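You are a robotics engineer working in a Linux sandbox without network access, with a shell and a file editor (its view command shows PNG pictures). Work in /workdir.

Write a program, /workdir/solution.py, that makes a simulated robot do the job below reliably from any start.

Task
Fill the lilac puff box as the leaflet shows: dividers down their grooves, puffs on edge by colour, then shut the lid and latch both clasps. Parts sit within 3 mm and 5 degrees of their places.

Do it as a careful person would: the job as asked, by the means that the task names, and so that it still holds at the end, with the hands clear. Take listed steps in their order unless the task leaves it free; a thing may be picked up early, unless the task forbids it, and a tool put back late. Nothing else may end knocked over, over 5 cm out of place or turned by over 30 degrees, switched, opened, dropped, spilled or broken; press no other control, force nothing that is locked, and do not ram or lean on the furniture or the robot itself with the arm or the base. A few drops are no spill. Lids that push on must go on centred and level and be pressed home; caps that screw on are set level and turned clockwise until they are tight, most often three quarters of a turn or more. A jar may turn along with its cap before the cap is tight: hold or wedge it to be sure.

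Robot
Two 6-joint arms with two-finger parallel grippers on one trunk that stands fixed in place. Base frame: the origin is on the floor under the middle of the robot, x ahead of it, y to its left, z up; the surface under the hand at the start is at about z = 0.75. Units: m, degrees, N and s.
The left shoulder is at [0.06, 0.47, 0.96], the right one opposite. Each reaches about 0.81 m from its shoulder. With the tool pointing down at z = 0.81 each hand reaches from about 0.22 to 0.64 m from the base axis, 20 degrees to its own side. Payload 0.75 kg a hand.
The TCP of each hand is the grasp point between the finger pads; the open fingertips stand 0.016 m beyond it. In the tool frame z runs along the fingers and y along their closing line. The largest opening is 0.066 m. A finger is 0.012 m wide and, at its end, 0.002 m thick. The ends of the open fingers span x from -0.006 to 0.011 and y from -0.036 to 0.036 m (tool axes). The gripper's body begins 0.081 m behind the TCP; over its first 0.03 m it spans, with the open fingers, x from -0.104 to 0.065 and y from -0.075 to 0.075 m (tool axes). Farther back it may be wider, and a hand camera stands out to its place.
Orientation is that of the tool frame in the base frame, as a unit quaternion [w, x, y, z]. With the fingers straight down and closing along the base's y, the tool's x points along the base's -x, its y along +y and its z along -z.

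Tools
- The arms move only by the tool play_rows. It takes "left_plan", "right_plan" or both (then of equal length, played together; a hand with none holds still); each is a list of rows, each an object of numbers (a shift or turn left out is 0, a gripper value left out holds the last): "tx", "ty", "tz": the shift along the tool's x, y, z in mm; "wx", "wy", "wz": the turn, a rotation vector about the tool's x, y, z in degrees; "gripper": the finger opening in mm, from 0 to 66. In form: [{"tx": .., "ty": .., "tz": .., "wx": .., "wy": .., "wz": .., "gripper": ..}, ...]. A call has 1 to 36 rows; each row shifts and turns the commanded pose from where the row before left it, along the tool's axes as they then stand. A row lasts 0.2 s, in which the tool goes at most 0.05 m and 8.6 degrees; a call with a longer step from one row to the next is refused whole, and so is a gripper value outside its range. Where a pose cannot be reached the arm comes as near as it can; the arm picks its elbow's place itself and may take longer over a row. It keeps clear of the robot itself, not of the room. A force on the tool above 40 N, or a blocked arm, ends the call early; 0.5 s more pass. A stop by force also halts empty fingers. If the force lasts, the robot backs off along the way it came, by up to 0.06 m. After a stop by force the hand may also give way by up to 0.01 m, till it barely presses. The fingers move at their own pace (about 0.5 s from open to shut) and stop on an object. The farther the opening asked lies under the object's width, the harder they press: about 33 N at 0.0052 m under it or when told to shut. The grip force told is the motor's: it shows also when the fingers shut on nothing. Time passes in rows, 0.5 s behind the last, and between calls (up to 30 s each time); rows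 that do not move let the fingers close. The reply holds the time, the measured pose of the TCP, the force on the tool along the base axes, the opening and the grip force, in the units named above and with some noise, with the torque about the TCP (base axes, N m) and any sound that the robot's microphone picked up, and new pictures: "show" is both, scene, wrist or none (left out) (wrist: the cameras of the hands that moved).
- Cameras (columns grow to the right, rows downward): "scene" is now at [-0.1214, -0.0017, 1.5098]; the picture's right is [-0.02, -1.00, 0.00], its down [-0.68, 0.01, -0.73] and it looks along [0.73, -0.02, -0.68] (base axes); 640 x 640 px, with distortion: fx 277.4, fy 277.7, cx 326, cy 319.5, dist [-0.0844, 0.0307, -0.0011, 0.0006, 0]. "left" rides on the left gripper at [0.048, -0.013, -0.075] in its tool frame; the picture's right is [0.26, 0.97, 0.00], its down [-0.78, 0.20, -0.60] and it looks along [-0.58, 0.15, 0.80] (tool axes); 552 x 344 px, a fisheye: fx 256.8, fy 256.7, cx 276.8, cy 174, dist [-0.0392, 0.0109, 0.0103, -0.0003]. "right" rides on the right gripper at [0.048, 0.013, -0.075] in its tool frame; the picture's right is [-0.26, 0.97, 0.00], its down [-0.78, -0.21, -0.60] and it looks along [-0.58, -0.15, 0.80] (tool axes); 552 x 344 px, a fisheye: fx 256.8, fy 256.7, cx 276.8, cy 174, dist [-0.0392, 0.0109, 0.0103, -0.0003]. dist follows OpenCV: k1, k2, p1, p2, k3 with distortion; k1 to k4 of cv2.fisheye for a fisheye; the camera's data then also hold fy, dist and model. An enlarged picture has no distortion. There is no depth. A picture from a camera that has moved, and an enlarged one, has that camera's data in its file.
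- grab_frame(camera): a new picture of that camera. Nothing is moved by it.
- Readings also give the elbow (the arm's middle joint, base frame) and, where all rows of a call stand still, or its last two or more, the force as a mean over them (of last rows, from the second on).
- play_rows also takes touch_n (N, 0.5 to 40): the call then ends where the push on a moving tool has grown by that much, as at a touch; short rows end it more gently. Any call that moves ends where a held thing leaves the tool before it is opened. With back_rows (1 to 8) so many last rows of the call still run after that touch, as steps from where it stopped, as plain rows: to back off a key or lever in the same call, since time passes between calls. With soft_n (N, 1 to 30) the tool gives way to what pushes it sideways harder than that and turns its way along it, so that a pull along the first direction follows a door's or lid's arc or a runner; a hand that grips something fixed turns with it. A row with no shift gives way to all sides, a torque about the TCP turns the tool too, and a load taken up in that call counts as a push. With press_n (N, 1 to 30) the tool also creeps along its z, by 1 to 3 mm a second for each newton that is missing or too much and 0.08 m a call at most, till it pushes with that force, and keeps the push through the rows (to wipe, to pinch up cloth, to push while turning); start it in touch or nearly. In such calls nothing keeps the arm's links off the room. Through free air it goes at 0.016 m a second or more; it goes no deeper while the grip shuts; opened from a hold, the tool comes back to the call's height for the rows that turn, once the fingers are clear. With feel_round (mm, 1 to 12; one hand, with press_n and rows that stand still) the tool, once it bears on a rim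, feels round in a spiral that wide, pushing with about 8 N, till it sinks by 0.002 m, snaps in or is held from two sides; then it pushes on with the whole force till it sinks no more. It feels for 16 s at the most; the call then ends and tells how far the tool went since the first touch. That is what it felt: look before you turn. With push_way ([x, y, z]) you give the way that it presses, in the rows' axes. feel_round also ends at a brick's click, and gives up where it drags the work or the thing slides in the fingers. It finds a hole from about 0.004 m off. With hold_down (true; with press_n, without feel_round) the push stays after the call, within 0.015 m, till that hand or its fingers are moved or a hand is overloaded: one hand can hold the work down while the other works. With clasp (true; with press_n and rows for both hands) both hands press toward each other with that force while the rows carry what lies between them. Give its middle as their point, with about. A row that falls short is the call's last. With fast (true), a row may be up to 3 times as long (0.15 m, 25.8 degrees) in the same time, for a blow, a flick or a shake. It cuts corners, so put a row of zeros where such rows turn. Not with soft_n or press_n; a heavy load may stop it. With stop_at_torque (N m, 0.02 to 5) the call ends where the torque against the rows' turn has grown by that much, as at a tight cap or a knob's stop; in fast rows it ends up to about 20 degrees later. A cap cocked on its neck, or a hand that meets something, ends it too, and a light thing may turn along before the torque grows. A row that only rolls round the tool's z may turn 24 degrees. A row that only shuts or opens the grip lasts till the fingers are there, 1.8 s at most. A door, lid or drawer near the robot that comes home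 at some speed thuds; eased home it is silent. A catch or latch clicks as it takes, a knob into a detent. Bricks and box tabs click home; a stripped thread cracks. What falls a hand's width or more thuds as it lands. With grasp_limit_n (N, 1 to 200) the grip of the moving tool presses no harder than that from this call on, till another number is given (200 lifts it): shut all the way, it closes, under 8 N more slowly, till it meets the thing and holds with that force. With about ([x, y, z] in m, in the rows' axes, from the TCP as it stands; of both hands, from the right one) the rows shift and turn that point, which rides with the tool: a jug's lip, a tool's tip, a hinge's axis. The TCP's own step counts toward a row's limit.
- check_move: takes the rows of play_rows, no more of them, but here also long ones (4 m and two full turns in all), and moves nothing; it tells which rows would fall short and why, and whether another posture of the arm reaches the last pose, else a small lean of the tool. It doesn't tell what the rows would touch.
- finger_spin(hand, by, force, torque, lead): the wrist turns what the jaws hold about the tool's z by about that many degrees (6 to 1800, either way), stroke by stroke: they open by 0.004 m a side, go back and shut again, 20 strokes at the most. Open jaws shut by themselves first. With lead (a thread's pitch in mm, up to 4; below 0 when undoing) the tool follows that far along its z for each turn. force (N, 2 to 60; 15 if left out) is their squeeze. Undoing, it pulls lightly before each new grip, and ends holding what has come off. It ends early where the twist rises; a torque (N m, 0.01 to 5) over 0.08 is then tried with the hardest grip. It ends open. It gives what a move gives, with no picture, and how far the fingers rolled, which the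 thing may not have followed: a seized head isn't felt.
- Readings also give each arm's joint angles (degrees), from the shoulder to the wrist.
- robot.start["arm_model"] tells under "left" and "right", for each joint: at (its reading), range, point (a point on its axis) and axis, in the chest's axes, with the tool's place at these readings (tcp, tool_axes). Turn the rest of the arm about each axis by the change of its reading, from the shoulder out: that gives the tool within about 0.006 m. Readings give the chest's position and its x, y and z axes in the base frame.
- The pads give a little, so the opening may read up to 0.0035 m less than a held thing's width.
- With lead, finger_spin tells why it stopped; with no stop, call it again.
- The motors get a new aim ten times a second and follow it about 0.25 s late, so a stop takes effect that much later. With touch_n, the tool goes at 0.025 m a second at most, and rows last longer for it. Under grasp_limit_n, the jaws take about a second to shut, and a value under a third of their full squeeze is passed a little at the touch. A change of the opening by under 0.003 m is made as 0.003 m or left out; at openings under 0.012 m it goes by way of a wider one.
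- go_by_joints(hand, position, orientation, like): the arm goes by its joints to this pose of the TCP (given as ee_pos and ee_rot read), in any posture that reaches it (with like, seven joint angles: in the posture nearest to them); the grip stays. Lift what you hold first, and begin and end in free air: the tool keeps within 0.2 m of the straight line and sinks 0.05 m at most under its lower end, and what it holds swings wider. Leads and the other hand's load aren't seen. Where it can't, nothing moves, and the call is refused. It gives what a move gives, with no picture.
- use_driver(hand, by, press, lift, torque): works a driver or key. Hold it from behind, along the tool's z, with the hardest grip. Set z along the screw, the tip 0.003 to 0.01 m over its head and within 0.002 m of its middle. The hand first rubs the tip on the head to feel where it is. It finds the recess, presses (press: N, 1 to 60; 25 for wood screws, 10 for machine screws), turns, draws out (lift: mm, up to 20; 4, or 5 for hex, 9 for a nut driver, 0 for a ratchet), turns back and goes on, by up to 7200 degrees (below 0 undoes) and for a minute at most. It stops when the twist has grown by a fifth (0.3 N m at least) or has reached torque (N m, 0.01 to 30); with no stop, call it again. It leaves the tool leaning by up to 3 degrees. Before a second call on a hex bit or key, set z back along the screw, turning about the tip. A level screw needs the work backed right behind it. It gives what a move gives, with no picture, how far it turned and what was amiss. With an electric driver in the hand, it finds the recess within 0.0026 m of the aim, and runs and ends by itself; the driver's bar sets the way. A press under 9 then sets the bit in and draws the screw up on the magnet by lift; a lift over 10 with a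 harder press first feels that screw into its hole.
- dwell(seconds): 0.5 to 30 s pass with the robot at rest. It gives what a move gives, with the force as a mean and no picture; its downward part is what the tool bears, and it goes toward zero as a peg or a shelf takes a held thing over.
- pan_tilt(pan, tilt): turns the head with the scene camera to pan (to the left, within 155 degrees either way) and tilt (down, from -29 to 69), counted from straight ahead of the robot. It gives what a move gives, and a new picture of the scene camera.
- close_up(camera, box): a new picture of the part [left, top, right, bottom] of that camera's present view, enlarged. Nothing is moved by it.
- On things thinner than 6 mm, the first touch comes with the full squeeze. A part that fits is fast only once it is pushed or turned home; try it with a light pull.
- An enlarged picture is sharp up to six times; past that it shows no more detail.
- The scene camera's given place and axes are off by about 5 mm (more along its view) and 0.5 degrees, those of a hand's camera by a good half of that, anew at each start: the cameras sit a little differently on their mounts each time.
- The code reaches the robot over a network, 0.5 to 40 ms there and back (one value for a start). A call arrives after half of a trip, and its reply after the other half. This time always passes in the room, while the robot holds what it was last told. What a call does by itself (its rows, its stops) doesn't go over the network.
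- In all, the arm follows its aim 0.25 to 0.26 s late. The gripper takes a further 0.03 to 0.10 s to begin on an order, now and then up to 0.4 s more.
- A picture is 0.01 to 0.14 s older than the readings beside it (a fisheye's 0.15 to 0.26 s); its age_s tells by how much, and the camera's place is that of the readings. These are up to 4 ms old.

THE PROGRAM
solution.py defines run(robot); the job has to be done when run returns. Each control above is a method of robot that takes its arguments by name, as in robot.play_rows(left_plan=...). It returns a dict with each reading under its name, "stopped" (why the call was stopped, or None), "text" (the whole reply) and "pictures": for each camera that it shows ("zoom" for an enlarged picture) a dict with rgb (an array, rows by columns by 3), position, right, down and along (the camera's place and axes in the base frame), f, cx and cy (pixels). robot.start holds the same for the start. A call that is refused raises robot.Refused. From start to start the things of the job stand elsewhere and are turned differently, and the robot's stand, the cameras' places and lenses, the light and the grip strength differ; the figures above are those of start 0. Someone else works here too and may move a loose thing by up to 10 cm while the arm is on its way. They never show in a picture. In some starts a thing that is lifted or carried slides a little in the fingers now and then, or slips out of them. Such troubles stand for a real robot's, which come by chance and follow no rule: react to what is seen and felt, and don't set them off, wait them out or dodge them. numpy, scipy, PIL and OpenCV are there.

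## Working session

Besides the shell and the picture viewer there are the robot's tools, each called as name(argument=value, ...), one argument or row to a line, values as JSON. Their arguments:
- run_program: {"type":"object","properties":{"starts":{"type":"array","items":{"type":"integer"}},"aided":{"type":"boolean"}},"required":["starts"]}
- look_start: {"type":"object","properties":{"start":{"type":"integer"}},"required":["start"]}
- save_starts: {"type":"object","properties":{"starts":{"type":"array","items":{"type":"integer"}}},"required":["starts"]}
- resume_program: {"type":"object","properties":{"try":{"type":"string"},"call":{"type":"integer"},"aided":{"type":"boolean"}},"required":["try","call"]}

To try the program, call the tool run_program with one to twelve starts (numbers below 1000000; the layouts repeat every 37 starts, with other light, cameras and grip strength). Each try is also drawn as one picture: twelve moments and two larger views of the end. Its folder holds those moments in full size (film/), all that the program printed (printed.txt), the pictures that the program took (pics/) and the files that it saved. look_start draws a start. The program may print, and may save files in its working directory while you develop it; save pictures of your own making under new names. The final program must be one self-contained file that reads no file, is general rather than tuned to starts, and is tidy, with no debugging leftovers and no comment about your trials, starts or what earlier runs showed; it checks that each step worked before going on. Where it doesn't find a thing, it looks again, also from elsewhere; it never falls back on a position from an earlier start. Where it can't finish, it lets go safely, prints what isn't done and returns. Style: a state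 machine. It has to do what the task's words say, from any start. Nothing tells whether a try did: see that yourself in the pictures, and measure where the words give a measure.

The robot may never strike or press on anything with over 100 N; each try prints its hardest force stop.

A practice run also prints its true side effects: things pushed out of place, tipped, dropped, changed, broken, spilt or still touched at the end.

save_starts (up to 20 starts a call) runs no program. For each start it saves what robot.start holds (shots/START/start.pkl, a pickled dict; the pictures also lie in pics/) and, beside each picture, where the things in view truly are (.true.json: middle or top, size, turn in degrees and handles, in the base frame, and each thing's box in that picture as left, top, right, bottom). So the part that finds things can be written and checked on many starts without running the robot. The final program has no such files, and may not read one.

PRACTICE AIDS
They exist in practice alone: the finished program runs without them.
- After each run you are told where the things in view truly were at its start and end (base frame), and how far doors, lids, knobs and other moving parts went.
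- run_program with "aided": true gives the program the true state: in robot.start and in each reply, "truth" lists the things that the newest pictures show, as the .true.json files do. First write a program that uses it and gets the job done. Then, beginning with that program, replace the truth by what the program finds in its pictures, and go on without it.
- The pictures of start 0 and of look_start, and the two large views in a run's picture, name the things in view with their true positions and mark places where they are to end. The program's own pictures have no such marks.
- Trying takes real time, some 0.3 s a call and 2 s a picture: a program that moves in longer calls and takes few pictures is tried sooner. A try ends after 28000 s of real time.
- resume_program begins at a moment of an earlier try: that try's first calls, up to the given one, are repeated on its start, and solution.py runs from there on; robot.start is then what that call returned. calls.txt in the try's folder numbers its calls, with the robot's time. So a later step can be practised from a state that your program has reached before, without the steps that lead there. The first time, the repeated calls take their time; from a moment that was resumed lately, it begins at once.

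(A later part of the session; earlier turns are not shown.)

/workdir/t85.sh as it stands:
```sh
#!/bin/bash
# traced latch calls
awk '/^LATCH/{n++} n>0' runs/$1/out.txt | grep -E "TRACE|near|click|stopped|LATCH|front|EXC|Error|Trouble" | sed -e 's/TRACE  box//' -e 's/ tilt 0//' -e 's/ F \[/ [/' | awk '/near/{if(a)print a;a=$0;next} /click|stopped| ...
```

```bash
cd /workdir && cat src/log.py; cat src/tr.py; cut -c1-300 src/r1.py
```

```text
# ======== dev logging layer
import pickle,traceback
np.set_printoptions(precision=2,suppress=True,linewidth=200)
LOG=[];LAST={}
def fmt(T): v=to_vec(T);return '%s %s'%((v[:3]*1000).round(1),np.degrees(v[3:]).round(1))
_print=print
def print(*a):
    LAST['lines']=LAST.get('lines',0)+1
    if LAST['lines']==20000: raise SystemError('too many lines')
    s=' '.join(map(str,a));open('out.txt','a').write(s+'\n')
    if s.startswith(('Trouble','Giving','Not done','Done','EXC','ROOM','DROP')): _print(s)
log=print
_fi=Fit.__init__
def _fit(self,*a,**k): _fi(self,*a,**k);LAST['fit']=self;LAST.get('fits',[]).append(self)
Fit.__init__=_fit
def _entry(a,v):
    if not hasattr(v,'no'):
        v.no=len(LOG);v.im=np.clip(v.rgb[:,:,::-1]*(190/v.white.max()),0,255).astype(np.uint8).copy()
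        LOG.append(dict(arm=a.name,state=LAST.get('state'),jpg=cv2.imencode('.jpg',v.rgb,[1,97,cv2.IMWRITE_JPEG_SAMPLING_FACTOR,cv2.IMWRITE_JPEG_SAMPLING_FACTOR_444])[1],cast=v.cast,f=v.f,c=v.c,tool=a.tool,mount=a.mount,q=a.q,base=a.base,offset=a.offset,width=a.width,part=a.part and a.part.name,held0=a.held,poses={t.name:t.pose for t in LAST['things']},dividers=set(LAST['things'][0].dividers),lid=LAST['things'][0].lid))
    return LOG[v.no]
def _mark(v,col):
    f=LAST['fit']
    for p,k in zip(v.pixels(apply(f.T,f.found[:,:3])),f.met):
        if abs(p).max()<3000: cv2.circle(v.im,(int(p[0]*16),int(p[1]*16)),14,col if k else (0,0,255),-1,cv2.LINE_AA,4)
    cv2.imwrite('d%03d.jpg'%v.no,v.im)
_loc=Arm.locate
def _locate(a,th,v,**k):
    e=_entry(a,v);LAST['fits']=[];ok=_loc(a,th,v,**k);F=LAST.pop('fits');f=LAST['fit']=max(F,key=lambda f:(f.share+(f.lesser_share(6,7) if th.name=='box' else f.share))*min(f.count,40));e.update(T=f.T,thing=th.name,pose=th.pose,tool1=a.tool,ok=ok);_mark(v,(0,160,0))
    print('  %d'%v.no,a.name[0],th.name,'ok' if ok else 'NO','W%d'%len(F) if len(F)>1 else '','s %.2f n %d b %.2f'%(f.share,f.count,f.lesser_share(6,7)),'moved',(f.x[6:]*[1000,1000,57]).round(1),'tip',fmt(inv(th.pose)@a.tool@TIP@DOWN));return ok
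Arm.locate=_locate
_ins=Arm.inspect
def _inspect(a,v):
    e=_entry(a,v);h=a.held;_ins(a,v);ok=a.trust==1;f=LAST['fit'];e['held']=a.held;_mark(v,(255,100,0))
    print('  %d    held'%v.no,'ok' if ok else 'NO %.2f'%a.trust,'s %.2f n %d'%(f.share,f.count),'by',fmt(inv(h)@a.held),'at',fmt(inv(LAST['things'][0].pose)@a.tool@a.held));return ok
Arm.inspect=_inspect
_sp=Arm.spot
def _spot(a,part,guesses,v,*r,**k):
    e=_entry(a,v);LAST['fits']=[];T=_sp(a,part,guesses,v,*r,**k);fits=LAST.pop('fits')
    if not fits: print('  %d    spot'%v.no,'no guess');cv2.imwrite('d%03d.jpg'%v.no,v.im);return T
    f=LAST['fit']=max(fits,key=lambda f:f.share*(f.count>=15));e.setdefault('spots',[]).append((part.name,guesses[0],T));_mark(v,(255,0,255))
    print('  %d    spot'%v.no,part.name,'s %.2f n %d'%(f.share,f.count),T is not None and fmt(inv(guesses[0])@T));return T
Arm.spot=_spot
_ma=LooseDivider.match
def _match(part,v,*r):
    q,P=_ma(part,v,*r)
    if 'job' in LAST and LAST['state']=='pick_divider':
        a=LAST['job'].arm
        e=_entry(a,v);e.setdefault('matches',[]).append((v.T,r,q,P));_mark(v,(255,0,255));print('  %d    match'%v.no)
    return q,P
LooseDivider.match=_match
_ia=LooseDivider.in_the_air
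def _air(part,v,g):
    P=_ia(part,v,g);_entry(LAST['job'].other(LAST['job'].arm),v).update(camera=v.T,guess=g)
    for Q,c in((g,(0,200,255)),(P,(255,0,255))):
        if Q is not None: cv2.polylines(v.im,[np.rint(v.project(apply(Q,part.corners)).clip(-3000,3000)).astype(np.int32)],True,c,1,cv2.LINE_AA)
    cv2.imwrite('d%03d.jpg'%v.no,v.im);print('  %d    air'%v.no);return P
LooseDivider.in_the_air=_air
_si=LooseDivider.sightings
def _sightings(part,views,seats):
    R=list(_si(part,views,seats))
    for v in views:
        _entry(LAST['job'].arm,v).update(camera=v.T,seats=seats)
        for q,P in sorted(R,key=lambda r:-r[0])[:3][::-1]:
            uv=v.project(apply(P,part.corners));cv2.polylines(v.im,[np.rint(uv.clip(-3000,3000)).astype(np.int32)],True,(255,0,255) if q==max(r[0] for r in R) else (0,200,255),1,cv2.LINE_AA)
        cv2.imwrite('d%03d.jpg'%v.no,v.im)
    print('  %d %d    sightings'%(views[0].no,views[1].no),sorted([round(float(r[0]),2) for r in R])[::-1][:6]);return R
LooseDivider.sightings=_sightings
def _snap(job):
    d={k:v for k,v in job.__dict__.items() if k not in('robot','arms','left','right','arm','scene','first_scene')}
    d['armstate']={a.name:{k:v for k,v in a.__dict__.items() if k not in('robot','reply','lens')} for a in job.arms};d['armname']=getattr(job,'arm',job.left).name
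    return d
def _plain(o):
    if isinstance(o,np.ndarray): return ('nd',o.round(6).tolist())
    if isinstance(o,(np.floating,np.integer,np.bool_)): return o.item()
    if isinstance(o,Counter): return ('counter',dict(o))
    if isinstance(o,dict): return {k:_plain(v) for k,v in o.items()}
    if isinstance(o,list): return [_plain(v) for v in o]
    if isinstance(o,(Box,Rack,Tray,Puff,Divider,Strayed)): return ('obj',type(o).__name__,{k:_plain(v) for k,v in o.__dict__.items() if k not in('rim','lid_rim','ribs')})
    return o
def _unplain(o):
    if isinstance(o,tuple) and o and o[0]=='nd': return np.array(o[1])
    if isinstance(o,tuple) and o and o[0]=='counter': return Counter(o[1])
    if isinstance(o,tuple) and o and o[0]=='obj':
        c=globals()[o[1]];x=c() if c in(Box,Rack,Tray) else c.__new__(c);x.__dict__.update(_unplain(o[2]));return x
    if isinstance(o,dict): return {k:_unplain(v) for k,v in o.items()}
    if isinstance(o,list): return [_unplain(v) for v in o]
    return o
class _Count:
    def __init__(s,r,n): s.r=r;s.n=n;s.Refused=r.Refused;s.start=r.start;s.clock=0
    def __getattr__(s,k):
        f=getattr(s.r,k)
        def g(**kw):
            s.n+=1;r=f(**kw);s.clock=r.get('clock',s.clock)
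            if r.get('truth'): LAST['truth']=r['truth']
            if r.get('heard'): print('  heard',r['heard'])
            if r.get('stopped'): print('  stopped',r['stopped'])
            return r
        return g
def _wrap(name):
    f=getattr(Job,name)
    def g(job):
        LAST['state']=name;r=job.robot;LAST['n']=LAST.get('n',0)+1
        if LAST['n']>700: raise SystemError('too many states')
        if name!='choose': print('STATE',name,'call',r.n,'t %.0f'%r.clock,'goal',job.goal)
        if name in('shut_lid','latch','finish'): trace(r,name)
        open('states.txt','a').write(repr((r.n,name,_plain(_snap(job))))+'\n')
        return f(job)
    setattr(Job,name,g)
for _n in 'regroup make_room leave_divider check_puffs begin survey choose finish fetch_divider seat_divider fetch_puff pass_puff pass_divider seat_puff drop_puff lift_misplaced shut_lid latch find_puff find_divider scan_table pick_puff pick_divider lay_aside'.split():
    if hasattr(Job,_n): _wrap(_n)
_fot=find_on_table
def find_on_table(v,t,o):
    T=_fot(v,t,o);cv2.imwrite('s%03d.jpg'%len(LOG),np.clip(v.rgb[:,:,::-1]*(190/v.white.max()),0,255).astype(np.uint8));print('  survey',t.name,T is not None and fmt(T));return T
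def _score(robot):
    t=robot.grab_frame(camera='scene')['truth'];t=t['things'] if isinstance(t,dict) else t
    d=np.array([x['centre'] for x in t if x['name']=='divider']);b=[x for x in t if 'box' in x['name']][0]
    B=flat_pose(*b['centre'][:2],0.781,b['yaw']+90)@shift(0.0021)
    if len(d)==5 and abs(apply(inv(B),d)[:,0]).max()<0.003:
        e=apply(inv(B),d);e=e[np.argsort(-e[:,1])];print('TRUE mean of dividers',e.mean(0)*1000);B=B@flat_pose(e[:,0].mean()/3,e[:,1].mean()/2,0,-np.degrees(np.polyfit(e[:,1],e[:,0],1)[0]))
    o=[]
    for x in t:
        p=apply(inv(B),x['centre'])
        if x['name']=='divider': k=np.argmin(abs(p[1]-np.array(GROOVES)));e=p-[0,GROOVES[k],0];n='D%d'%k
        elif 'cushion' in x['name']: k=min((i for i in range(12) if PLACES[i][0] in x['name']),key=lambda i:abs(p[1]-PLACES[i][1]));e=p-[0,PLACES[k][1],0];n='P%d'%k
        else: continue
        o.append((np.linalg.norm(e)*1000,n,e*1000,(x['yaw']-yaw_of(B)+45)%90-45,x['tilt']))
    for r in sorted(o,key=lambda r:(r[1][0],int(r[1][1:]))): print('TRUE',r[1],r[2].round(1),'%.0f'%r[3],r[4])
    print('Done score: n %d worst'%len(o),' '.join('%s %.1f'%(r[1],r[0]) for r in sorted(o,key=lambda r:-r[0])[:3]),'yaw %.0f'%max(abs(r[3]) for r in o))
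def trace(robot,tag=''):
    if 'truth' not in LAST and 'truth' not in robot.start: return
    t=robot.grab_frame(camera='scene')['truth'];t=t['things'] if isinstance(t,dict) else t
    d=np.array([x['centre'] for x in t if x['name']=='divider']);b=[x for x in t if 'box' in x['name']]
    if not b: return print('TRACE',tag,'box hidden')
    b=b[0];B=flat_pose(*b['centre'][:2],0.781,b['yaw']+90)@shift(0.0021)
    P=np.array([x['centre'] for x in t if 'cushion' in x['name']]);o=''
    e=apply(inv(B),d) if len(d) else []
    if len(e)>2 and abs(e[:,0]).max()<0.005:
        B=B@flat_pose(0,0,0,-np.degrees(np.polyfit(e[:,1],e[:,0],1)[0]));P=apply(inv(B),P);P=P[np.argsort(-P[:,1])]
        o='div %.1f puffs %s mean %.1f'%(1000*e[:,0].mean(),' '.join('%.0f'%x for x in 1000*P[:,0]),1000*P[:,0].mean())
        if len(P)==10: o+=' Y '+' '.join('%.0f'%(1000*(p[1]-PLACES[k][1]-e[:,1].mean())) for k,p in enumerate(P))
    print('TRACE',tag,'box',(np.array(b['centre'])*1000).round(),'%.1f'%yaw_of(B),'tilt',b['tilt'],o)
def tips(arm,tag=''):
    T=inv(LAST['things'][0].pose)@arm.tool;w=arm.width/2
    t=apply(T,[(0.0038,w,0.0164),(0.0038,-w,0.0164)]);t=t[np.argsort(t[:,0])]
    print('   ',tag,'near',(t[0]*1000).round(1),'far',(t[1]*1000).round(1),'al %.1f'%np.degrees(np.arctan2(t[1,2]-t[0,2],t[1,0]-t[0,0])),'w %.1f'%(arm.width*1000),arm.reply[arm.name+'_gripper_force'],'F',(LAST['things'][0].pose[:3,:3].T@arm.force).round(1))
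_send=Arm.send
def _sendlog(a,rows,**k):
    try: _send(a,rows,**k)
    finally:
        if globals().get('TRACE') and LAST.get('state')=='shut_lid' and (a.tool@TIP)[2,3]<TABLE+0.2 and 'truth' in a.robot.start:
            t=a.robot.grab_frame(camera='scene')['truth'];b=[x for x in (t['things'] if isinstance(t,dict) else t) if 'box' in x['name']]
            trace(a.robot)
            if 0: print('    sweep',fmt(inv(LAST['things'][0].pose)@a.tool@TIP@DOWN),'F',(LAST['things'][0].pose[:3,:3].T@np.array(a.force)).round(0),b and (b[0]['centre'],b[0]['yaw'],b[0]['tilt'],b[0]['size']))
        if np.linalg.norm(a.force)>22 and LAST.get('state')!='latch': print('    FORCE',a.name,LAST.get('state'),np.round(a.force),'reach %.3f'%a.reach(a.tool),'tipz %.0f'%(1000*((a.tool@TIP)[2,3]-TABLE)),'rows',len(rows),'grip' if any('gripper' in r for r in rows) else '',np.degrees(a.q).round(0))
        if LAST.get('state')=='latch' and (a.tool@TIP)[2,3]<TABLE+0.09: tips(a,str(k.get('grasp_limit_n','')))
        if LAST.get('state')=='latch' and (a.tool@TIP)[2,3]<TABLE+0.075:
            open('press.txt','a').write(repr((a.name,rows,{x:(list(map(float,y)) if x=='push_way' else y) for x,y in k.items()},a.q.tolist(),list(a.force),a.reply[a.name+'_ft_torque']))+'\n')
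            if globals().get('TRACE'): trace(a.robot)
Arm.send=_sendlog
def run(robot):
    R=globals().get('RESUME');robot=_Count(robot,R[0] if R else 0)
    if R: robot.start=dict(robot.dwell(seconds=0.5),pictures={n:robot.grab_frame(camera=n)['pictures'][n] for n in SIDE})
    job=LAST['job']=Job(robot)
    if R:
        d=_unplain(R[2])
        for a in job.arms:
            q,w=a.q,a.width;a.__dict__.update(d['armstate'][a.name]);a.q,a.width=q,w
            if a.cast is not None: a.cast=np.float32(a.cast)
        job.arm=getattr(job,d.pop('armname'));d.pop('armstate');job.__dict__.update(d);job.begin=getattr(job,R[1])
    LAST['things']=(job.box,job.rack,job.tray)
    try:
        if 'probe' in globals(): probe(job)
        else: job.run()
    except Exception: print('EXC',traceback.format_exc())
    finally:
        if 'truth' in robot.start or 'truth' in LAST: _score(robot)
        print('END t %.0f'%robot.clock,'box',job.box.pose is not None and fmt(job.box.pose));pickle.dump(LOG,open('log.pkl','wb'))
TRACE=1
RESUME=(698, 'latch', {'box': ('obj', 'Box', {'pose': ('nd', [[0.98336, -0.181666, 0.0, 0.296865], [0.181666, 0.98336, 0.0, 0.063698], [0.0, 0.0, 1.0, 0.75], [0.0, 0.0, 0.0, 1.0]]), 'home': ('nd', [[0.984089, -0.177676, 0.0, 0.267005], [0.177676, 0.984089, 0.0, 0.059781], [0.0, 0.0, 1.0, 0.75], [0.0
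```

```bash
cd /workdir && cp old/final_071.py /tmp/final_071.py && sed -n '/    def latch(self)/,$p' old/src_071/job.py && sed -n '/def make_room/,/def fetch_puff/p' src/job.py
```

```text
    def latch(self):
        """Looks at a clasp and, while it stands out, swings it in with the near fingertip,
        above its lip, where that can't jam."""
        box = self.box
        k = min(set(range(len(CLASPS))) - box.latched)
        arm, lean = latching(self.arms, box.pose, k)[1:]
        log('LATCH', k, arm.name, lean, latching(self.arms, box.pose, k)[0])

        def at(x, z):
            return straddle(box.pose, k, arm, lean, x, z)

        self.use(arm).rise(0.13)
        arm.head_for(box)
        arm.grip(0.066, grasp_limit_n=200)
        for _ in range(3):
            arm.travel(at(-0.069, 0.116))
            view = arm.picture()
            out = box.clasp_front(view, arm.tool @ arm.mount, CLASPS[k]) if arm.locate(box, view, wide=True) else None
            if arm.off_by(at(-0.069, 0.116)) < 0.03:
                break
        log('    front', out)
        if out is None:
            box.lid = 0 if self.attempts['latching clasp 0'] else 180.0
            raise Trouble('no clasp shows at the front of the box')
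        if out < LATCHED:
            box.latched.add(k)
            return self.choose
        press = 28 if self.spend('latching clasp %d' % k, 5) == 1 else 30
        arm.grip(STRADDLE)
        arm.glide(at(-0.067, 0.076), step=0.02)
        self.look(box, needed=False)
        arm.settle(at(-0.067, 0.076), 0.0015, 2)
        arm.glide(at(-0.066, 0.064), at(-0.061, 0.054), step=0.003)
        self.squeeze_clasp(arm, press)
        arm.grip(0.066, grasp_limit_n=200)
        return self.latch

    def squeeze_clasp(self, arm, press):
        """Holds the lid down with the far finger and squeezes until the clasp clicks. The push slants inward by as much
        as the soft wrist gives outward, since a box that is dragged leaves its puffs behind. The hand rolls about
        the far finger, to keep the near one low on the clasp, where it has the most leverage. Then the grip slackens,
        and the hand backs off to where it began, until the far finger is clear of the lid."""
        outward = unit((arm.tool[:3, 3] - shoulder(arm.name)) * [1, 1, 0])
        way = unit(0.1 * self.box.pose[:3, 0] - 1.3 * outward * (outward @ arm.tool[:3, 2]) - [0, 0, 1])
        arm.clicks = 0

        def tips():
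            return sorted(apply(arm.tool @ TIP, [(0, s * arm.width / 2, 0) for s in (-1, 1)]), key=lambda tip: tip[2])

        def roll():
            near, far = tips()
            angle = np.clip(np.degrees((UNDER_LID - far[2] + near[2]) / arm.width), 0, 2.5)
            pivot = pose(self.box.pose[:3, :3], far)
            return row_of(inv(arm.tool) @ pivot @ turn('y', -angle) @ inv(pivot) @ arm.tool)

        home = tips()[1] - 0.003 * self.box.pose[:3, 0]
        with suppress(Trouble):
            arm.send([STILL] * 10, press_n=float(-press * way[2]), push_way=list(way @ arm.tool[:3, :3]))
            for limit in range(4, 32, 2):
                arm.send([dict(roll(), gripper=42.0), STILL], grasp_limit_n=limit)
                if arm.clicks or arm.width < 0.048:
                    break
        with suppress(Trouble):
            for limit in (8, 2):
                arm.send([{'gripper': 1000 * arm.width - 3.5}, STILL, STILL], grasp_limit_n=limit)
            for _ in range(9):
                back = 0.1 * (home - tips()[1]) * [1, 1, 0] - 0.0025 * way
                arm.send([row_of(pose(p=back @ arm.tool[:3, :3]))] * 4)
                if tips()[1][2] > home[2] + 0.003:
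                    break
        arm.lose_track()


def run(robot):
    Job(robot).run()
    def make_room(self):
        """Slides the box a little by its middle divider, if its clasps lie too near the robot for a hand to get at."""
        box, k = self.box, len(GROOVES) // 2
        self.attempts['room'] += 1

        def cost(B):
            latches = [latching(self.arms, shift(-0.005) @ B, j)[0] for j in range(len(CLASPS))]
            return max(latches) + 6 * (B is not box.pose) + 50 * np.linalg.norm((B - box.pose)[:3, 3])

        goal = min([box.pose] + [shift(d) @ box.home for d in (0.016, 0.025, 0.034)], key=cost)
        if goal is box.pose:
            return self.choose
        log('ROOM', fmt(inv(box.pose) @ goal), cost(box.pose), cost(goal))
        arm = self.use(easiest(self.arms, self.groove(k), goal)[0])
        self.pull_divider(box, k, k)
        arm.glide(shift(z=0.002) @ goal @ inv(box.pose) @ arm.tool, step=0.004)
        moved = arm.tool @ arm.held @ shift(0, -GROOVES[k])
        box.pose = flat_pose(*moved[:2, 3], TABLE, yaw_of(moved))
        return self.leave_divider

    # ------------------------------------------------------------ states: puffs

    def place(self, k):
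        """Where a puff shows to the hands' cameras when it stands in its place."""
        return self.box.pose @ shift(-SEEN_NEARER, 0.995 * PLACES[k][1], SEAT_HEIGHT)

    def placer(self, k):
        """The arm that sets a puff in; the right one spares the hand-over."""
        costs = {arm: min(effort(arm, tilt, self.place(k)) for tilt in TILTS) for arm in self.arms}
        return self.right if costs[self.right] < costs[self.left] + 3.6 else self.left

    def free_places(self, colour=None):
        """The free places, of one colour if asked, in the order in which they are filled."""
        free = [k for k in range(len(PLACES)) if k not in self.box.puffs and colour in (None, PLACES[k][0])]
        return sorted(free, key=lambda k: (k // 2, k % 2 != (self.placer(k | 1) is self.left)))

    def known_puffs(self):
        """The colours and poses of the puffs that stand in the tray or in the box, or wait their turn beside them."""
        tray = self.tray
        known = [(tray.colours and tray.colours[j], tray.pose @ shift(*tray.slots[j])) for j in tray.full]
        known += [(stray.part.colour, stray.place) for stray in self.strays[1:] if stray.laid]
        return known + [(PLACES[k][0], self.place(k) @ T) for k, T in self.box.puffs.items()]

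    def doubt_puffs(self, place, reach):
        self.doubts |= {k for k in self.box.puffs if apart(self.place(k), place) < reach}

    def fetch_puff(self):
```

```bash
cd /workdir && ls runs | tail -20 && ./t85.sh 074_start605 | head -120
```

```text
070_start508
070_start509
071_start600
071_start601
071_start602
071_start603
071_start604
071_start605
071_start606
071_start607
071_start608
071_start609
071_start610
071_start611
072_start600
072_start602
072_start605
072_start609
073_start609
074_start605
LATCH 0 right 30 3.0
 front 0.07453557812358771
 n [-66.1 70.8 75.9] f [-7.3 71. 95.3] al 18.2 w 61.9 0.1 [-6.3 -8.4 1.4]
 n [-66.4 71.3 74.6] f [-7.6 71.6 93.7] al 18.0 w 61.9 0.1 [ 5.2 7.9 -3.9]
 n [-61.7 75.1 56.3] f [-2.9 75.2 75.6] al 18.2 w 61.9 0.5 [-4.3 -3.8 3.6] | [292. 78.] 15.4 0.6 P 1 -0 m 1.0
 n [-58.5 75. 51.8] f [-0.6 74.3 75.4] al 22.2 w 62.5 1.6 [2.8 4.8 8. ] | [295. 78.] 14.5 -0.3 P -1 -2 m -0.0
 n [-58.6 75. 51.7] f [-1.1 74.2 75.1] al 22.2 w 62.1 0.3 [ 1.1 0.5 13.8] | [295. 78.] 14.5 -0.3 P -1 -2 m -0.0
 n [-58.5 75. 51.7] f [-1. 74.2 75.1] al 22.2 w 62.1 1.0 [ 0.1 0.9 14.1] | [295. 78.] 14.5 -0.3 P -1 -2 m -0.0
 4 n [-58.5 75. 51.7] f [-1. 74.2 75.1] al 22.2 w 62.1 1.1 [-0.5 -0.3 13.6] | [295. 78.] 14.5 -0.3 P -1 -2 m -0.0
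 6 n [-58.5 75. 51.7] f [-1. 74.2 75.1] al 22.2 w 62.1 0.0 [-0.3 -0.5 14.2] | [295. 78.] 14.5 -0.3 P -1 -2 m -0.0
 8 n [-58.2 74.9 51.8] f [-1.1 74.2 75.1] al 22.2 w 61.7 6.6 [-0.2 -0.1 14.8] | [295. 78.] 14.5 -0.3 P -1 -2 m -0.1
 10 n [-58.1 74.8 51.8] f [-1.2 74.1 75. ] al 22.2 w 61.4 9.7 [ 0. -1.1 14.6] | [295. 78.] 14.3 -0.1 P -1 -2 m -0.2
 12 n [-57.9 74.9 51.8] f [-1.2 74.2 75. ] al 22.3 w 61.2 12.0 [ 1.6 4.1 14.5] | [295. 78.] 14.3 -0.1 P -1 -2 m -0.2
 14 n [-57.7 74.9 51.9] f [-1.6 74.2 74.8] al 22.2 w 60.6 13.6 [ 2.3 4.1 14.4] | [295. 78.] 14.3 -0.1 P -1 -2 m -0.2
 16 n [-58.1 75. 52.1] f [-3. 74.4 75.1] al 22.7 w 59.7 13.4 [ 0.9 4.7 15.1] | [295. 78.] 14.7 0.3 P -1 -1 m 0.0
 18 n [-58. 75. 52.] f [-4.1 74.6 75. ] al 23.1 w 58.7 13.2 [ 1.7 3.9 13.2] | [295. 78.] 14.7 0.3 P -0 -0 m 0.1
 20 n [-57.6 75.3 52.9] f [-6.8 75.3 74.9] al 23.5 w 55.3 15.4 [-0.9 0.9 16.9] | [295. 78.] 14.7 0.3 P -0 -0 m 0.1
 22 n [-56.9 75.9 53.6] f [-9.7 75.6 75.1] al 24.5 w 51.9 19.0 [-1.9 -0.6 18.1] | [295. 78.] 14.7 0.3 P -0 -0 m 0.3
 24 n [-55.3 76.7 55.5] f [-12.5 76.4 75.1] al 24.6 w 47.1 12.2 [-3.1 -2.6 16.1] | [296. 79.] 14.0 0.9 P -2 -2 m -0.1
 8 n [-55.5 76.9 55.5] f [-12.5 76.5 75.1] al 24.5 w 47.3 8.2 [-2.5 -3.7 16.7] | [296. 79.] 14.0 0.9 P -2 -2 m -0.1
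 2 n [-56. 76.9 55.2] f [-12.4 76.5 75. ] al 24.5 w 47.9 4.2 [-3. -2.3 16.6] | [296. 79.] 14.0 1.1 P -2 -2 m -0.1
 n [-47.4 79.5 58.3] f [-9.4 79. 78.6] al 28.1 w 43.1 0.4 [ 4.9 9.8 -4.1] | [302. 81.] 12.3 0.5 P -3 -4 m -1.2
 |TRACE latch box [306. 83.] 10.9 -0.7 P -4 -4 m -2.0
LATCH 0 right 30 3.0
 front 0.06597246334362106
 n [-62.4 77.3 60.4] f [-3.5 77.3 79.6] al 18.0 w 61.9 0.0 [-3.2 -4.6 2. ] | [306. 83.] 10.9 -0.7 P -4 -4 m -2.0
 n [-61.8 75.9 53.1] f [-4.4 75.9 76.1] al 21.8 w 61.9 0.4 [1.6 2. 5.1] | [306. 83.] 10.9 0.4 P -3 -3 m -1.0
 n [-61.4 76.2 52.8] f [-4.2 75.4 75.8] al 21.9 w 61.7 0.1 [ 3.3 3.6 12.5] | [306. 83.] 10.9 0.4 P -3 -3 m -1.0
 n [-61.6 76.2 52.8] f [-4.3 75.4 75.7] al 21.7 w 61.7 0.0 [ 1.1 0.9 16.4] | [306. 83.] 10.9 0.4 P -3 -3 m -1.0
 4 n [-61.6 76.2 52.8] f [-4.3 75.4 75.7] al 21.7 w 61.7 0.1 [ 0.6 1.2 16.5] | [306. 83.] 10.9 0.4 P -3 -3 m -1.0
 6 n [-61.4 76.1 52.8] f [-4.4 75.4 75.5] al 21.7 w 61.4 6.6 [-0.8 -2.4 14.8] | [306. 83.] 10.9 0.3 P -3 -3 m -1.1
 8 n [-61.5 76. 52.7] f [-4.5 75.3 75.4] al 21.7 w 61.4 6.0 [-0. -3. 15.3] | [306. 83.] 10.9 0.3 P -3 -3 m -1.1
 10 n [-60.9 76.1 52.8] f [-4.5 75.2 75.4] al 21.9 w 60.8 8.6 [ 3.1 3.5 16.5] | [306. 83.] 10.9 0.3 P -3 -3 m -1.2
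 12 n [-60.9 75.9 52.8] f [-4.7 75.3 75.4] al 21.9 w 60.6 11.7 [ 0.9 1.3 16.7] | [306. 83.] 10.9 0.3 P -3 -3 m -1.1
 14 n [-60.9 75.9 52.8] f [-4.8 75.3 75.3] al 21.9 w 60.4 14.9 [ 1.2 -0.3 16. ] | [306. 83.] 10.9 0.3 P -3 -3 m -1.1
 16 n [-60.8 75.9 52.8] f [-4.8 75.3 75.3] al 21.9 w 60.4 14.4 [ 1. 0.3 16.6] | [306. 83.] 10.9 0.3 P -3 -3 m -1.2
 18 n [-60.8 75.9 52.8] f [-4.8 75.3 75.3] al 21.9 w 60.4 14.3 [ 1.4 0.1 17.1] | [306. 83.] 10.7 0.1 P -4 -4 m -1.4
 20 n [-60.5 76. 53.4] f [-6. 75.5 75.2] al 21.8 w 58.7 15.9 [ 0.7 -1.4 17.2] | [306. 83.] 10.9 0.3 P -3 -3 m -1.1
 22 n [-60.5 75.9 53.9] f [-7.1 75.6 75.5] al 22.0 w 57.6 17.3 [-1.9 -1.9 16.9] | [306. 83.] 10.9 0.3 P -3 -3 m -1.1
 24 n [-57.8 77.9 57.5] f [-13.3 77.5 75.3] al 21.8 w 47.9 15.5 [ 1.1 0.8 18.3] | [308. 84.] 10.2 -0.2 P -5 -5 m -2.8
 8 n [-58.2 77.9 57.4] f [-13.6 77.5 75.4] al 22.0 w 48.1 8.4 [ 0.1 1. 16.9] | [308. 84.] 10.2 -0.2 P -5 -5 m -2.8
 2 n [-58.9 77.9 57.1] f [-13.6 77.7 75.4] al 21.9 w 48.8 2.7 [-2. -2.6 17.7] | [308. 84.] 10.2 -0.2 P -5 -5 m -2.6
 n [-53. 82. 57.7] f [-13.5 81.5 78.5] al 27.8 w 44.6 0.1 [ 3.5 8.7 -2.9] | [311. 86.] 8.9 0.2 P -6 -6 m -2.9
 |TRACE latch box [313. 87.] 8.3 -0.5 P -6 -7 m -3.4
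LATCH 0 right 20 2.0
 front 0.06571681593674918
 n [-60.4 76.5 66.7] f [-1.9 76.3 85.9] al 18.2 w 61.6 0.3 [ -6.2 -12.9 2.2]
 n [-58.7 74.1 60.3] f [-1.6 73.7 83.4] al 22.0 w 61.6 0.8 [2.6 4.5 1.9] | [315. 87.] 7.6 -0.2 P -6 -6 m -3.1
 n [-61.2 71. 52.6] f [-3.9 70.6 75.1] al 21.5 w 61.6 0.1 [3.6 7.8 8.3] | [315. 87.] 7.9 -0.0 P -5 -5 m -3.0
 n [-61. 71.1 52.1] f [-4.1 70.6 75.2] al 22.1 w 61.4 0.1 [ 1.3 4. 19.1] | [315. 87.] 7.6 -0.2 P -6 -6 m -3.1
 4 n [-61.1 71.1 52. ] f [-4.2 70.5 75.2] al 22.2 w 61.4 0.0 [ 4.7 10.5 20.2] | [315. 87.] 7.6 -0.2 P -6 -6 m -3.2
 6 n [-61.1 71.1 52. ] f [-4.2 70.5 75.2] al 22.2 w 61.4 0.0 [ 4. 9.4 21.1] | [315. 87.] 7.6 -0.3 P -6 -6 m -3.3
 8 n [-60.3 70.6 52.3] f [-4.8 70. 75. ] al 22.2 w 60.0 6.3 [-0.7 -1.9 18.7] | [315. 87.] 7.5 -0.7 P -7 -7 m -3.7
 10 n [-60.1 70.6 52.4] f [-4.8 70. 74.9] al 22.2 w 59.7 9.4 [ 1.3 3.6 19.9] | [315. 87.] 7.5 -0.7 P -7 -7 m -3.7
 12 n [-59.7 70.6 52.3] f [-4.7 70. 75. ] al 22.3 w 59.5 12.0 [ 2.8 6.1 20.6] | [315. 86.] 7.5 -0.6 P -7 -7 m -3.5
 14 n [-59.4 70.6 52.3] f [-4.6 70. 74.9] al 22.4 w 59.3 14.3 [ 2.7 6.6 20.8] | [315. 86.] 7.5 -0.6 P -7 -7 m -3.5
 16 n [-59.4 70.7 52.2] f [-4.6 70.1 74.9] al 22.5 w 59.3 14.2 [ 3.9 6.8 20.3] | [315. 86.] 7.5 -0.6 P -7 -7 m -3.5
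 18 n [-59.4 70.7 52.2] f [-4.6 70. 74.9] al 22.5 w 59.3 14.7 [ 3.4 6.4 20.8] | [314. 86.] 7.5 0.4 P -6 -6 m -2.5
 20 n [-59.3 70.6 52.3] f [-4.9 70. 74.8] al 22.4 w 58.9 18.9 [ 2.1 2. 20.1] | [314. 86.] 7.5 0.4 P -6 -6 m -2.5
 22 n [-59.3 70.6 52.4] f [-4.9 70. 74.9] al 22.4 w 58.9 19.3 [ 1.1 2. 19.6] | [314. 86.] 7.5 0.4 P -6 -6 m -2.6
 24 n [-58.6 71.5 55.2] f [-10.5 70.9 74.8] al 22.2 w 51.9 25.1 [-1.1 0.8 23.2] | [315. 87.] 7.5 -0.7 P -7 -7 m -3.7
 26 n [-58.6 71.5 55.4] f [-10.9 71. 74.8] al 22.1 w 51.5 23.9 [-0.6 0.2 22.7] | [315. 87.] 7.5 -0.5 P -6 -7 m -3.4
 28 n [-58.4 71.7 55.6] f [-11.3 71.1 74.8] al 22.1 w 50.9 22.6 [ 2.7 6.9 23.1] | [315. 87.] 7.5 -0.5 P -6 -6 m -3.3
 30 n [-58.4 71.7 55.6] f [-11.3 71.1 74.8] al 22.2 w 50.9 22.7 [ 1.9 6.2 23.7] | [315. 87.] 7.5 -0.5 P -6 -6 m -3.3
 32 n [-58.4 71.8 55.6] f [-11.4 71.2 74.7] al 22.2 w 50.7 22.0 [ 1.8 5.5 21.8] | [315. 87.] 7.5 -0.5 P -6 -6 m -3.3
 8 n [-59. 71.4 55.7] f [-11.4 70.9 75.3] al 22.4 w 51.5 9.1 [-2.2 -7.2 20.3] | [315. 87.] 7.5 -0.5 P -6 -6 m -3.3
 2 n [-59.8 71.6 55.2] f [-11.3 71.1 75.1] al 22.3 w 52.4 3.6 [ 2.3 7.2 22.2] | [315. 87.] 7.6 -0.3 P -6 -6 m -3.3
 n [-57.4 72.5 57.8] f [-12.8 72.3 75.9] al 22.0 w 48.1 2.4 [-0.6 -0.6 2.5] | [316. 88.] 7.2 -0.3 P -7 -7 m -3.5
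 n [-44.5 80.3 74.1] f [-2.3 79.7 95. ] al 26.2 w 47.1 0.1 [ 3.6 7.8 -3.5] |TRACE latch box [322. 90.] 4.6 0.1 P -7 -7 m -3.2
LATCH 0 left 10 1.0
 front 0.06618835991501015
 n [-65.9 77. 77.4] f [-7.2 77.2 96.6] al 18.1 w 61.7 0.0 [-0.8 -1.8 3.8]
 n [-66.3 77.3 76.4] f [-7.7 77.1 95.7] al 18.2 w 61.7 0.1 [ 3.5 -7.4 -2.4]
 n [-62.2 76.4 55.9] f [-3.2 76.1 74.9] al 17.8 w 61.9 0.4 [-3.5 4. 4.7] | [322. 90.] 4.6 0.1 P -7 -7 m -3.2
 n [-58.1 76.5 51.7] f [-1.3 77.1 75. ] al 22.4 w 61.4 0.1 [ 2.2 -2.8 4.6] | [326. 89.] 3.5 -0.5 P -8 -8 m -4.2
 n [-58. 76.6 51.5] f [-1.5 77.4 74.8] al 22.4 w 61.2 0.0 [-0.9 1.3 14. ] | [325. 89.] 3.5 0.3 P -7 -7 m -3.3
 n [-57.8 76.5 51.1] f [-1.4 77.4 74.6] al 22.7 w 61.2 0.0 [ 1.4 -0.4 21.3] | [325. 89.] 3.5 0.3 P -7 -7 m -3.3
 4 n [-57.5 76.9 51.1] f [-1.5 77.7 74.5] al 22.7 w 60.6 5.7 [ 0.2 -0.1 28. ] | [325. 90.] 3.5 0.3 P -7 -7 m -3.5
 6 n [-57.5 76.9 51.1] f [-1.5 77.7 74.5] al 22.7 w 60.6 5.0 [ 1.6 -2. 31.7] | [325. 90.] 3.5 0.3 P -7 -7 m -3.6
 8 n [-57.5 76.9 51.1] f [-1.5 77.7 74.5] al 22.7 w 60.6 7.6 [ 0.2 -2.3 30.7] | [325. 90.] 3.5 0.3 P -7 -7 m -3.6
 10 n [-57.3 77. 51.1] f [-1.6 77.8 74.4] al 22.7 w 60.4 9.2 [ 1.4 -1.5 30.5] | [325. 90.] 3.5 0.3 P -7 -7 m -3.6
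 12 n [-57.2 77. 51.2] f [-1.6 77.8 74.4] al 22.7 w 60.2 12.2 [ 0.4 -0.4 30.3] | [325. 90.] 3.7 0.1 P -7 -7 m -3.5
 14 n [-56.9 77. 51.2] f [-1.6 77.8 74.4] al 22.7 w 60.0 15.3 [ 0.5 -0.3 31.9] | [325. 90.] 3.7 0.1 P -7 -7 m -3.5
 16 n [-56.7 77. 51.2] f [-1.8 77.8 74.7] al 23.2 w 59.7 13.4 [ 0.6 -0.5 31.4] | [325. 90.] 3.7 0.1 P -7 -7 m -3.5
 18 n [-56.7 77. 51.2] f [-1.8 77.8 74.7] al 23.2 w 59.7 14.0 [ 0.5 -1.3 30.3] | [325. 90.] 3.7 0.1 P -7 -7 m -3.5
 20 n [-56.7 77. 51.2] f [-1.8 77.8 74.7] al 23.2 w 59.7 20.8 [ 0.7 -1. 29.5] | [325. 90.] 3.7 0.1 P -7 -7 m -3.5
 22 n [-56.5 76.9 51. ] f [-1.7 77.7 74.5] al 23.2 w 59.7 19.7 [ 0.2 0.2 32.6] | [325. 90.] 3.7 0.1 P -7 -7 m -3.5
 24 n [-56.4 76.9 50.9] f [-1.8 77.7 74.4] al 23.2 w 59.5 24.9 [-0.1 -0.7 31.4] | [325. 90.] 3.7 0.1 P -7 -7 m -3.5
 26 n [-56.4 76.9 51. ] f [-1.8 77.7 74.4] al 23.3 w 59.5 24.9 [-1.5 2.8 32.7] | [325. 90.] 3.7 0.1 P -7 -7 m -3.5
 28 n [-56.4 76.9 51. ] f [-1.8 77.7 74.4] al 23.3 w 59.5 25.0 [-1.8 2.4 30.3] | [325. 90.] 3.7 0.1 P -7 -7 m -3.5
 30 n [-56.4 77. 50.9] f [-1.7 77.8 74.4] al 23.3 w 59.5 24.8 [-0.2 3.2 29.5] | [325. 90.] 3.7 0.1 P -7 -7 m -3.5
 32 n [-56.4 77. 50.9] f [-1.7 77.8 74.4] al 23.3 w 59.5 25.2 [-1.2 1.8 28.9] | [325. 90.] 3.7 0.1 P -7 -7 m -3.5
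 8 n [-56.8 76.9 50.9] f [-1.8 77.8 74.5] al 23.3 w 59.9 8.2 [-0.3 2.4 33.5] | [325. 90.] 3.7 0.1 P -7 -7 m -3.5
 2 n [-56.9 76.9 50.9] f [-1.8 77.9 74.5] al 23.2 w 60.0 3.0 [-2.2 3.4 32.8] | [325. 90.] 3.7 0.1 P -7 -7 m -3.5
 n [-57.3 76.8 50.9] f [-1.9 77.7 74.5] al 23.1 w 60.2 3.6 [-0.7 -0.4 16.1] | [325. 90.] 3.5 0.3 P -7 -7 m -3.6
 n [-57.2 76.5 51. ] f [-2.4 76.9 74.7] al 23.4 w 59.7 2.3 [-1.5 -1.9 8.4] | [325. 90.] 3.5 0.3 P -7 -7 m -3.4
 n [-57.4 76.5 59.1] f [-6. 77.3 81. ] al 23.1 w 55.9 0.0 [ 1.1 0.1 -5.1] | [327. 89.] 3.3 -0.3 P -8 -8 m -4.5
 200 n [-62.4 76.9 57. ] f [-1.8 77.9 82.8] al 23.0 w 65.9 0.0 [-0.6 -1. -2.4] | [327. 89.] 3.3 -0.3 P -8 -8 m -4.5
 |TRACE latch box [327. 89.] 3.3 -0.3 P -8 -8 m -4.5
LATCH 0 left 10 1.0
 front 0.06599652996744239
 n [-67.5 77.4 77.7] f [-8.7 77.5 97. ] al 18.2 w 61.9 0.1 [ 0.9 -1.9 4.1]
 n [-61.7 75.5 56.2] f [-2.7 75.3 75.6] al 18.3 w 62.1 0.0 [-3.3 3.1 4.4] | [327. 89.] 3.1 -0.1 P -8 -8 m -3.9
 n [-58.3 76.5 51.5] f [-1.1 76.9 74.7] al 22.1 w 61.7 0.0 [ 2.8 -2.1 4.8] | [330. 89.] 2.1 -0.1 P -9 -8 m -4.3
 n [-58. 76.6 50.8] f [-1. 77.1 74.3] al 22.4 w 61.6 0.0 [-0.1 0.7 12.5] | [330. 89.] 2.0 -0.3 P -9 -9 m -4.6
 n [-57.6 76.6 50.7] f [-1. 77.1 74.4] al 22.7 w 61.4 0.1 [ 1.7 -1.8 20.6] | [330. 89.] 2.0 -0.3 P -9 -9 m -4.6
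 4 n [-57.4 76.6 50.5] f [-1.3 77.2 74. ] al 22.7 w 60.8 4.8 [-0.1 -1.1 30.2] | [330. 89.] 2.2 -0.5 P -9 -8 m -4.8
 6 n [-57.5 76.7 50.5] f [-1.4 77.3 73.9] al 22.7 w 60.8 5.1 [ 1.3 -1.3 30.2] | [330. 89.] 2.2 -0.5 P -9 -8 m -4.8
 8 n [-57.4 76.6 50.5] f [-1.3 77.2 74. ] al 22.7 w 60.8 7.5 [-0.4 0.1 32.3] | [330. 89.] 2.2 -0.5 P -9 -8 m -4.8
 10 n [-57.3 76.7 50.5] f [-1.4 77.3 73.9] al 22.7 w 60.6 9.7 [-0.1 -0.5 29.5] | [330. 89.] 2.2 -0.5 P -9 -8 m -4.8
 12 n [-57.1 76.6 50.6] f [-1.4 77.2 73.9] al 22.8 w 60.4 12.3 [ 1.8 -3.2 30.5] | [330. 89.] 2.2 -0.5 P -9 -8 m -4.8
 14 n [-56.8 76.6 50.6] f [-1.4 77.2 73.9] al 22.8 w 60.2 14.4 [ 0. -1.5 32.1] | [330. 89.] 2.2 -0.5 P -9 -8 m -4.7
 16 n [-56.8 76.6 50.5] f [-1.3 77.2 73.9] al 22.9 w 60.2 14.8 [-1.1 0.8 31.9] | [330. 89.] 2.2 -0.5 P -9 -8 m -4.7
 18 n [-56.7 76.6 50.5] f [-1.3 77.2 73.9] al 22.9 w 60.2 14.3 [-1.4 0.6 30.9] | [330. 89.] 2.2 -0.5 P -9 -8 m -4.7
 20 n [-56.7 76.6 50.5] f [-1.3 77.2 73.9] al 22.9 w 60.2 19.7 [-0.1 -0.4 30. ] | [330. 89.] 2.2 -0.5 P -9 -8 m -4.7
 22 n [-56.5 76.5 50.6] f [-1.3 77.2 73.9] al 22.9 w 60.0 19.5 [ 0. -0.9 31.5] | [330. 89.] 2.2 -0.5 P -9 -8 m -4.7
 24 n [-56.4 76.6 50.6] f [-1.2 77.2 73.9] al 22.9 w 59.9 25.2 [-0.5 0.8 32.8] | [330. 89.] 2.2 -0.5 P -9 -8 m -4.6
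 26 n [-56.4 76.6 50.6] f [-1.2 77.2 73.9] al 22.9 w 59.9 24.3 [-1.9 2.4 29.1] | [330. 89.] 2.2 -0.5 P -9 -8 m -4.5
 28 n [-56.4 76.6 50.6] f [-1.2 77.3 73.9] al 22.9 w 59.9 24.7 [-2.1 2.7 29.1] | [330. 89.] 2.2 -0.5 P -9 -8 m -4.5
 30 n [-56.2 76.6 50.6] f [-1.3 77.2 73.9] al 23.0 w 59.7 25.1 [ 0.4 -2.7 31.3] | [330. 89.] 2.2 -0.5 P -9 -8 m -4.5
```

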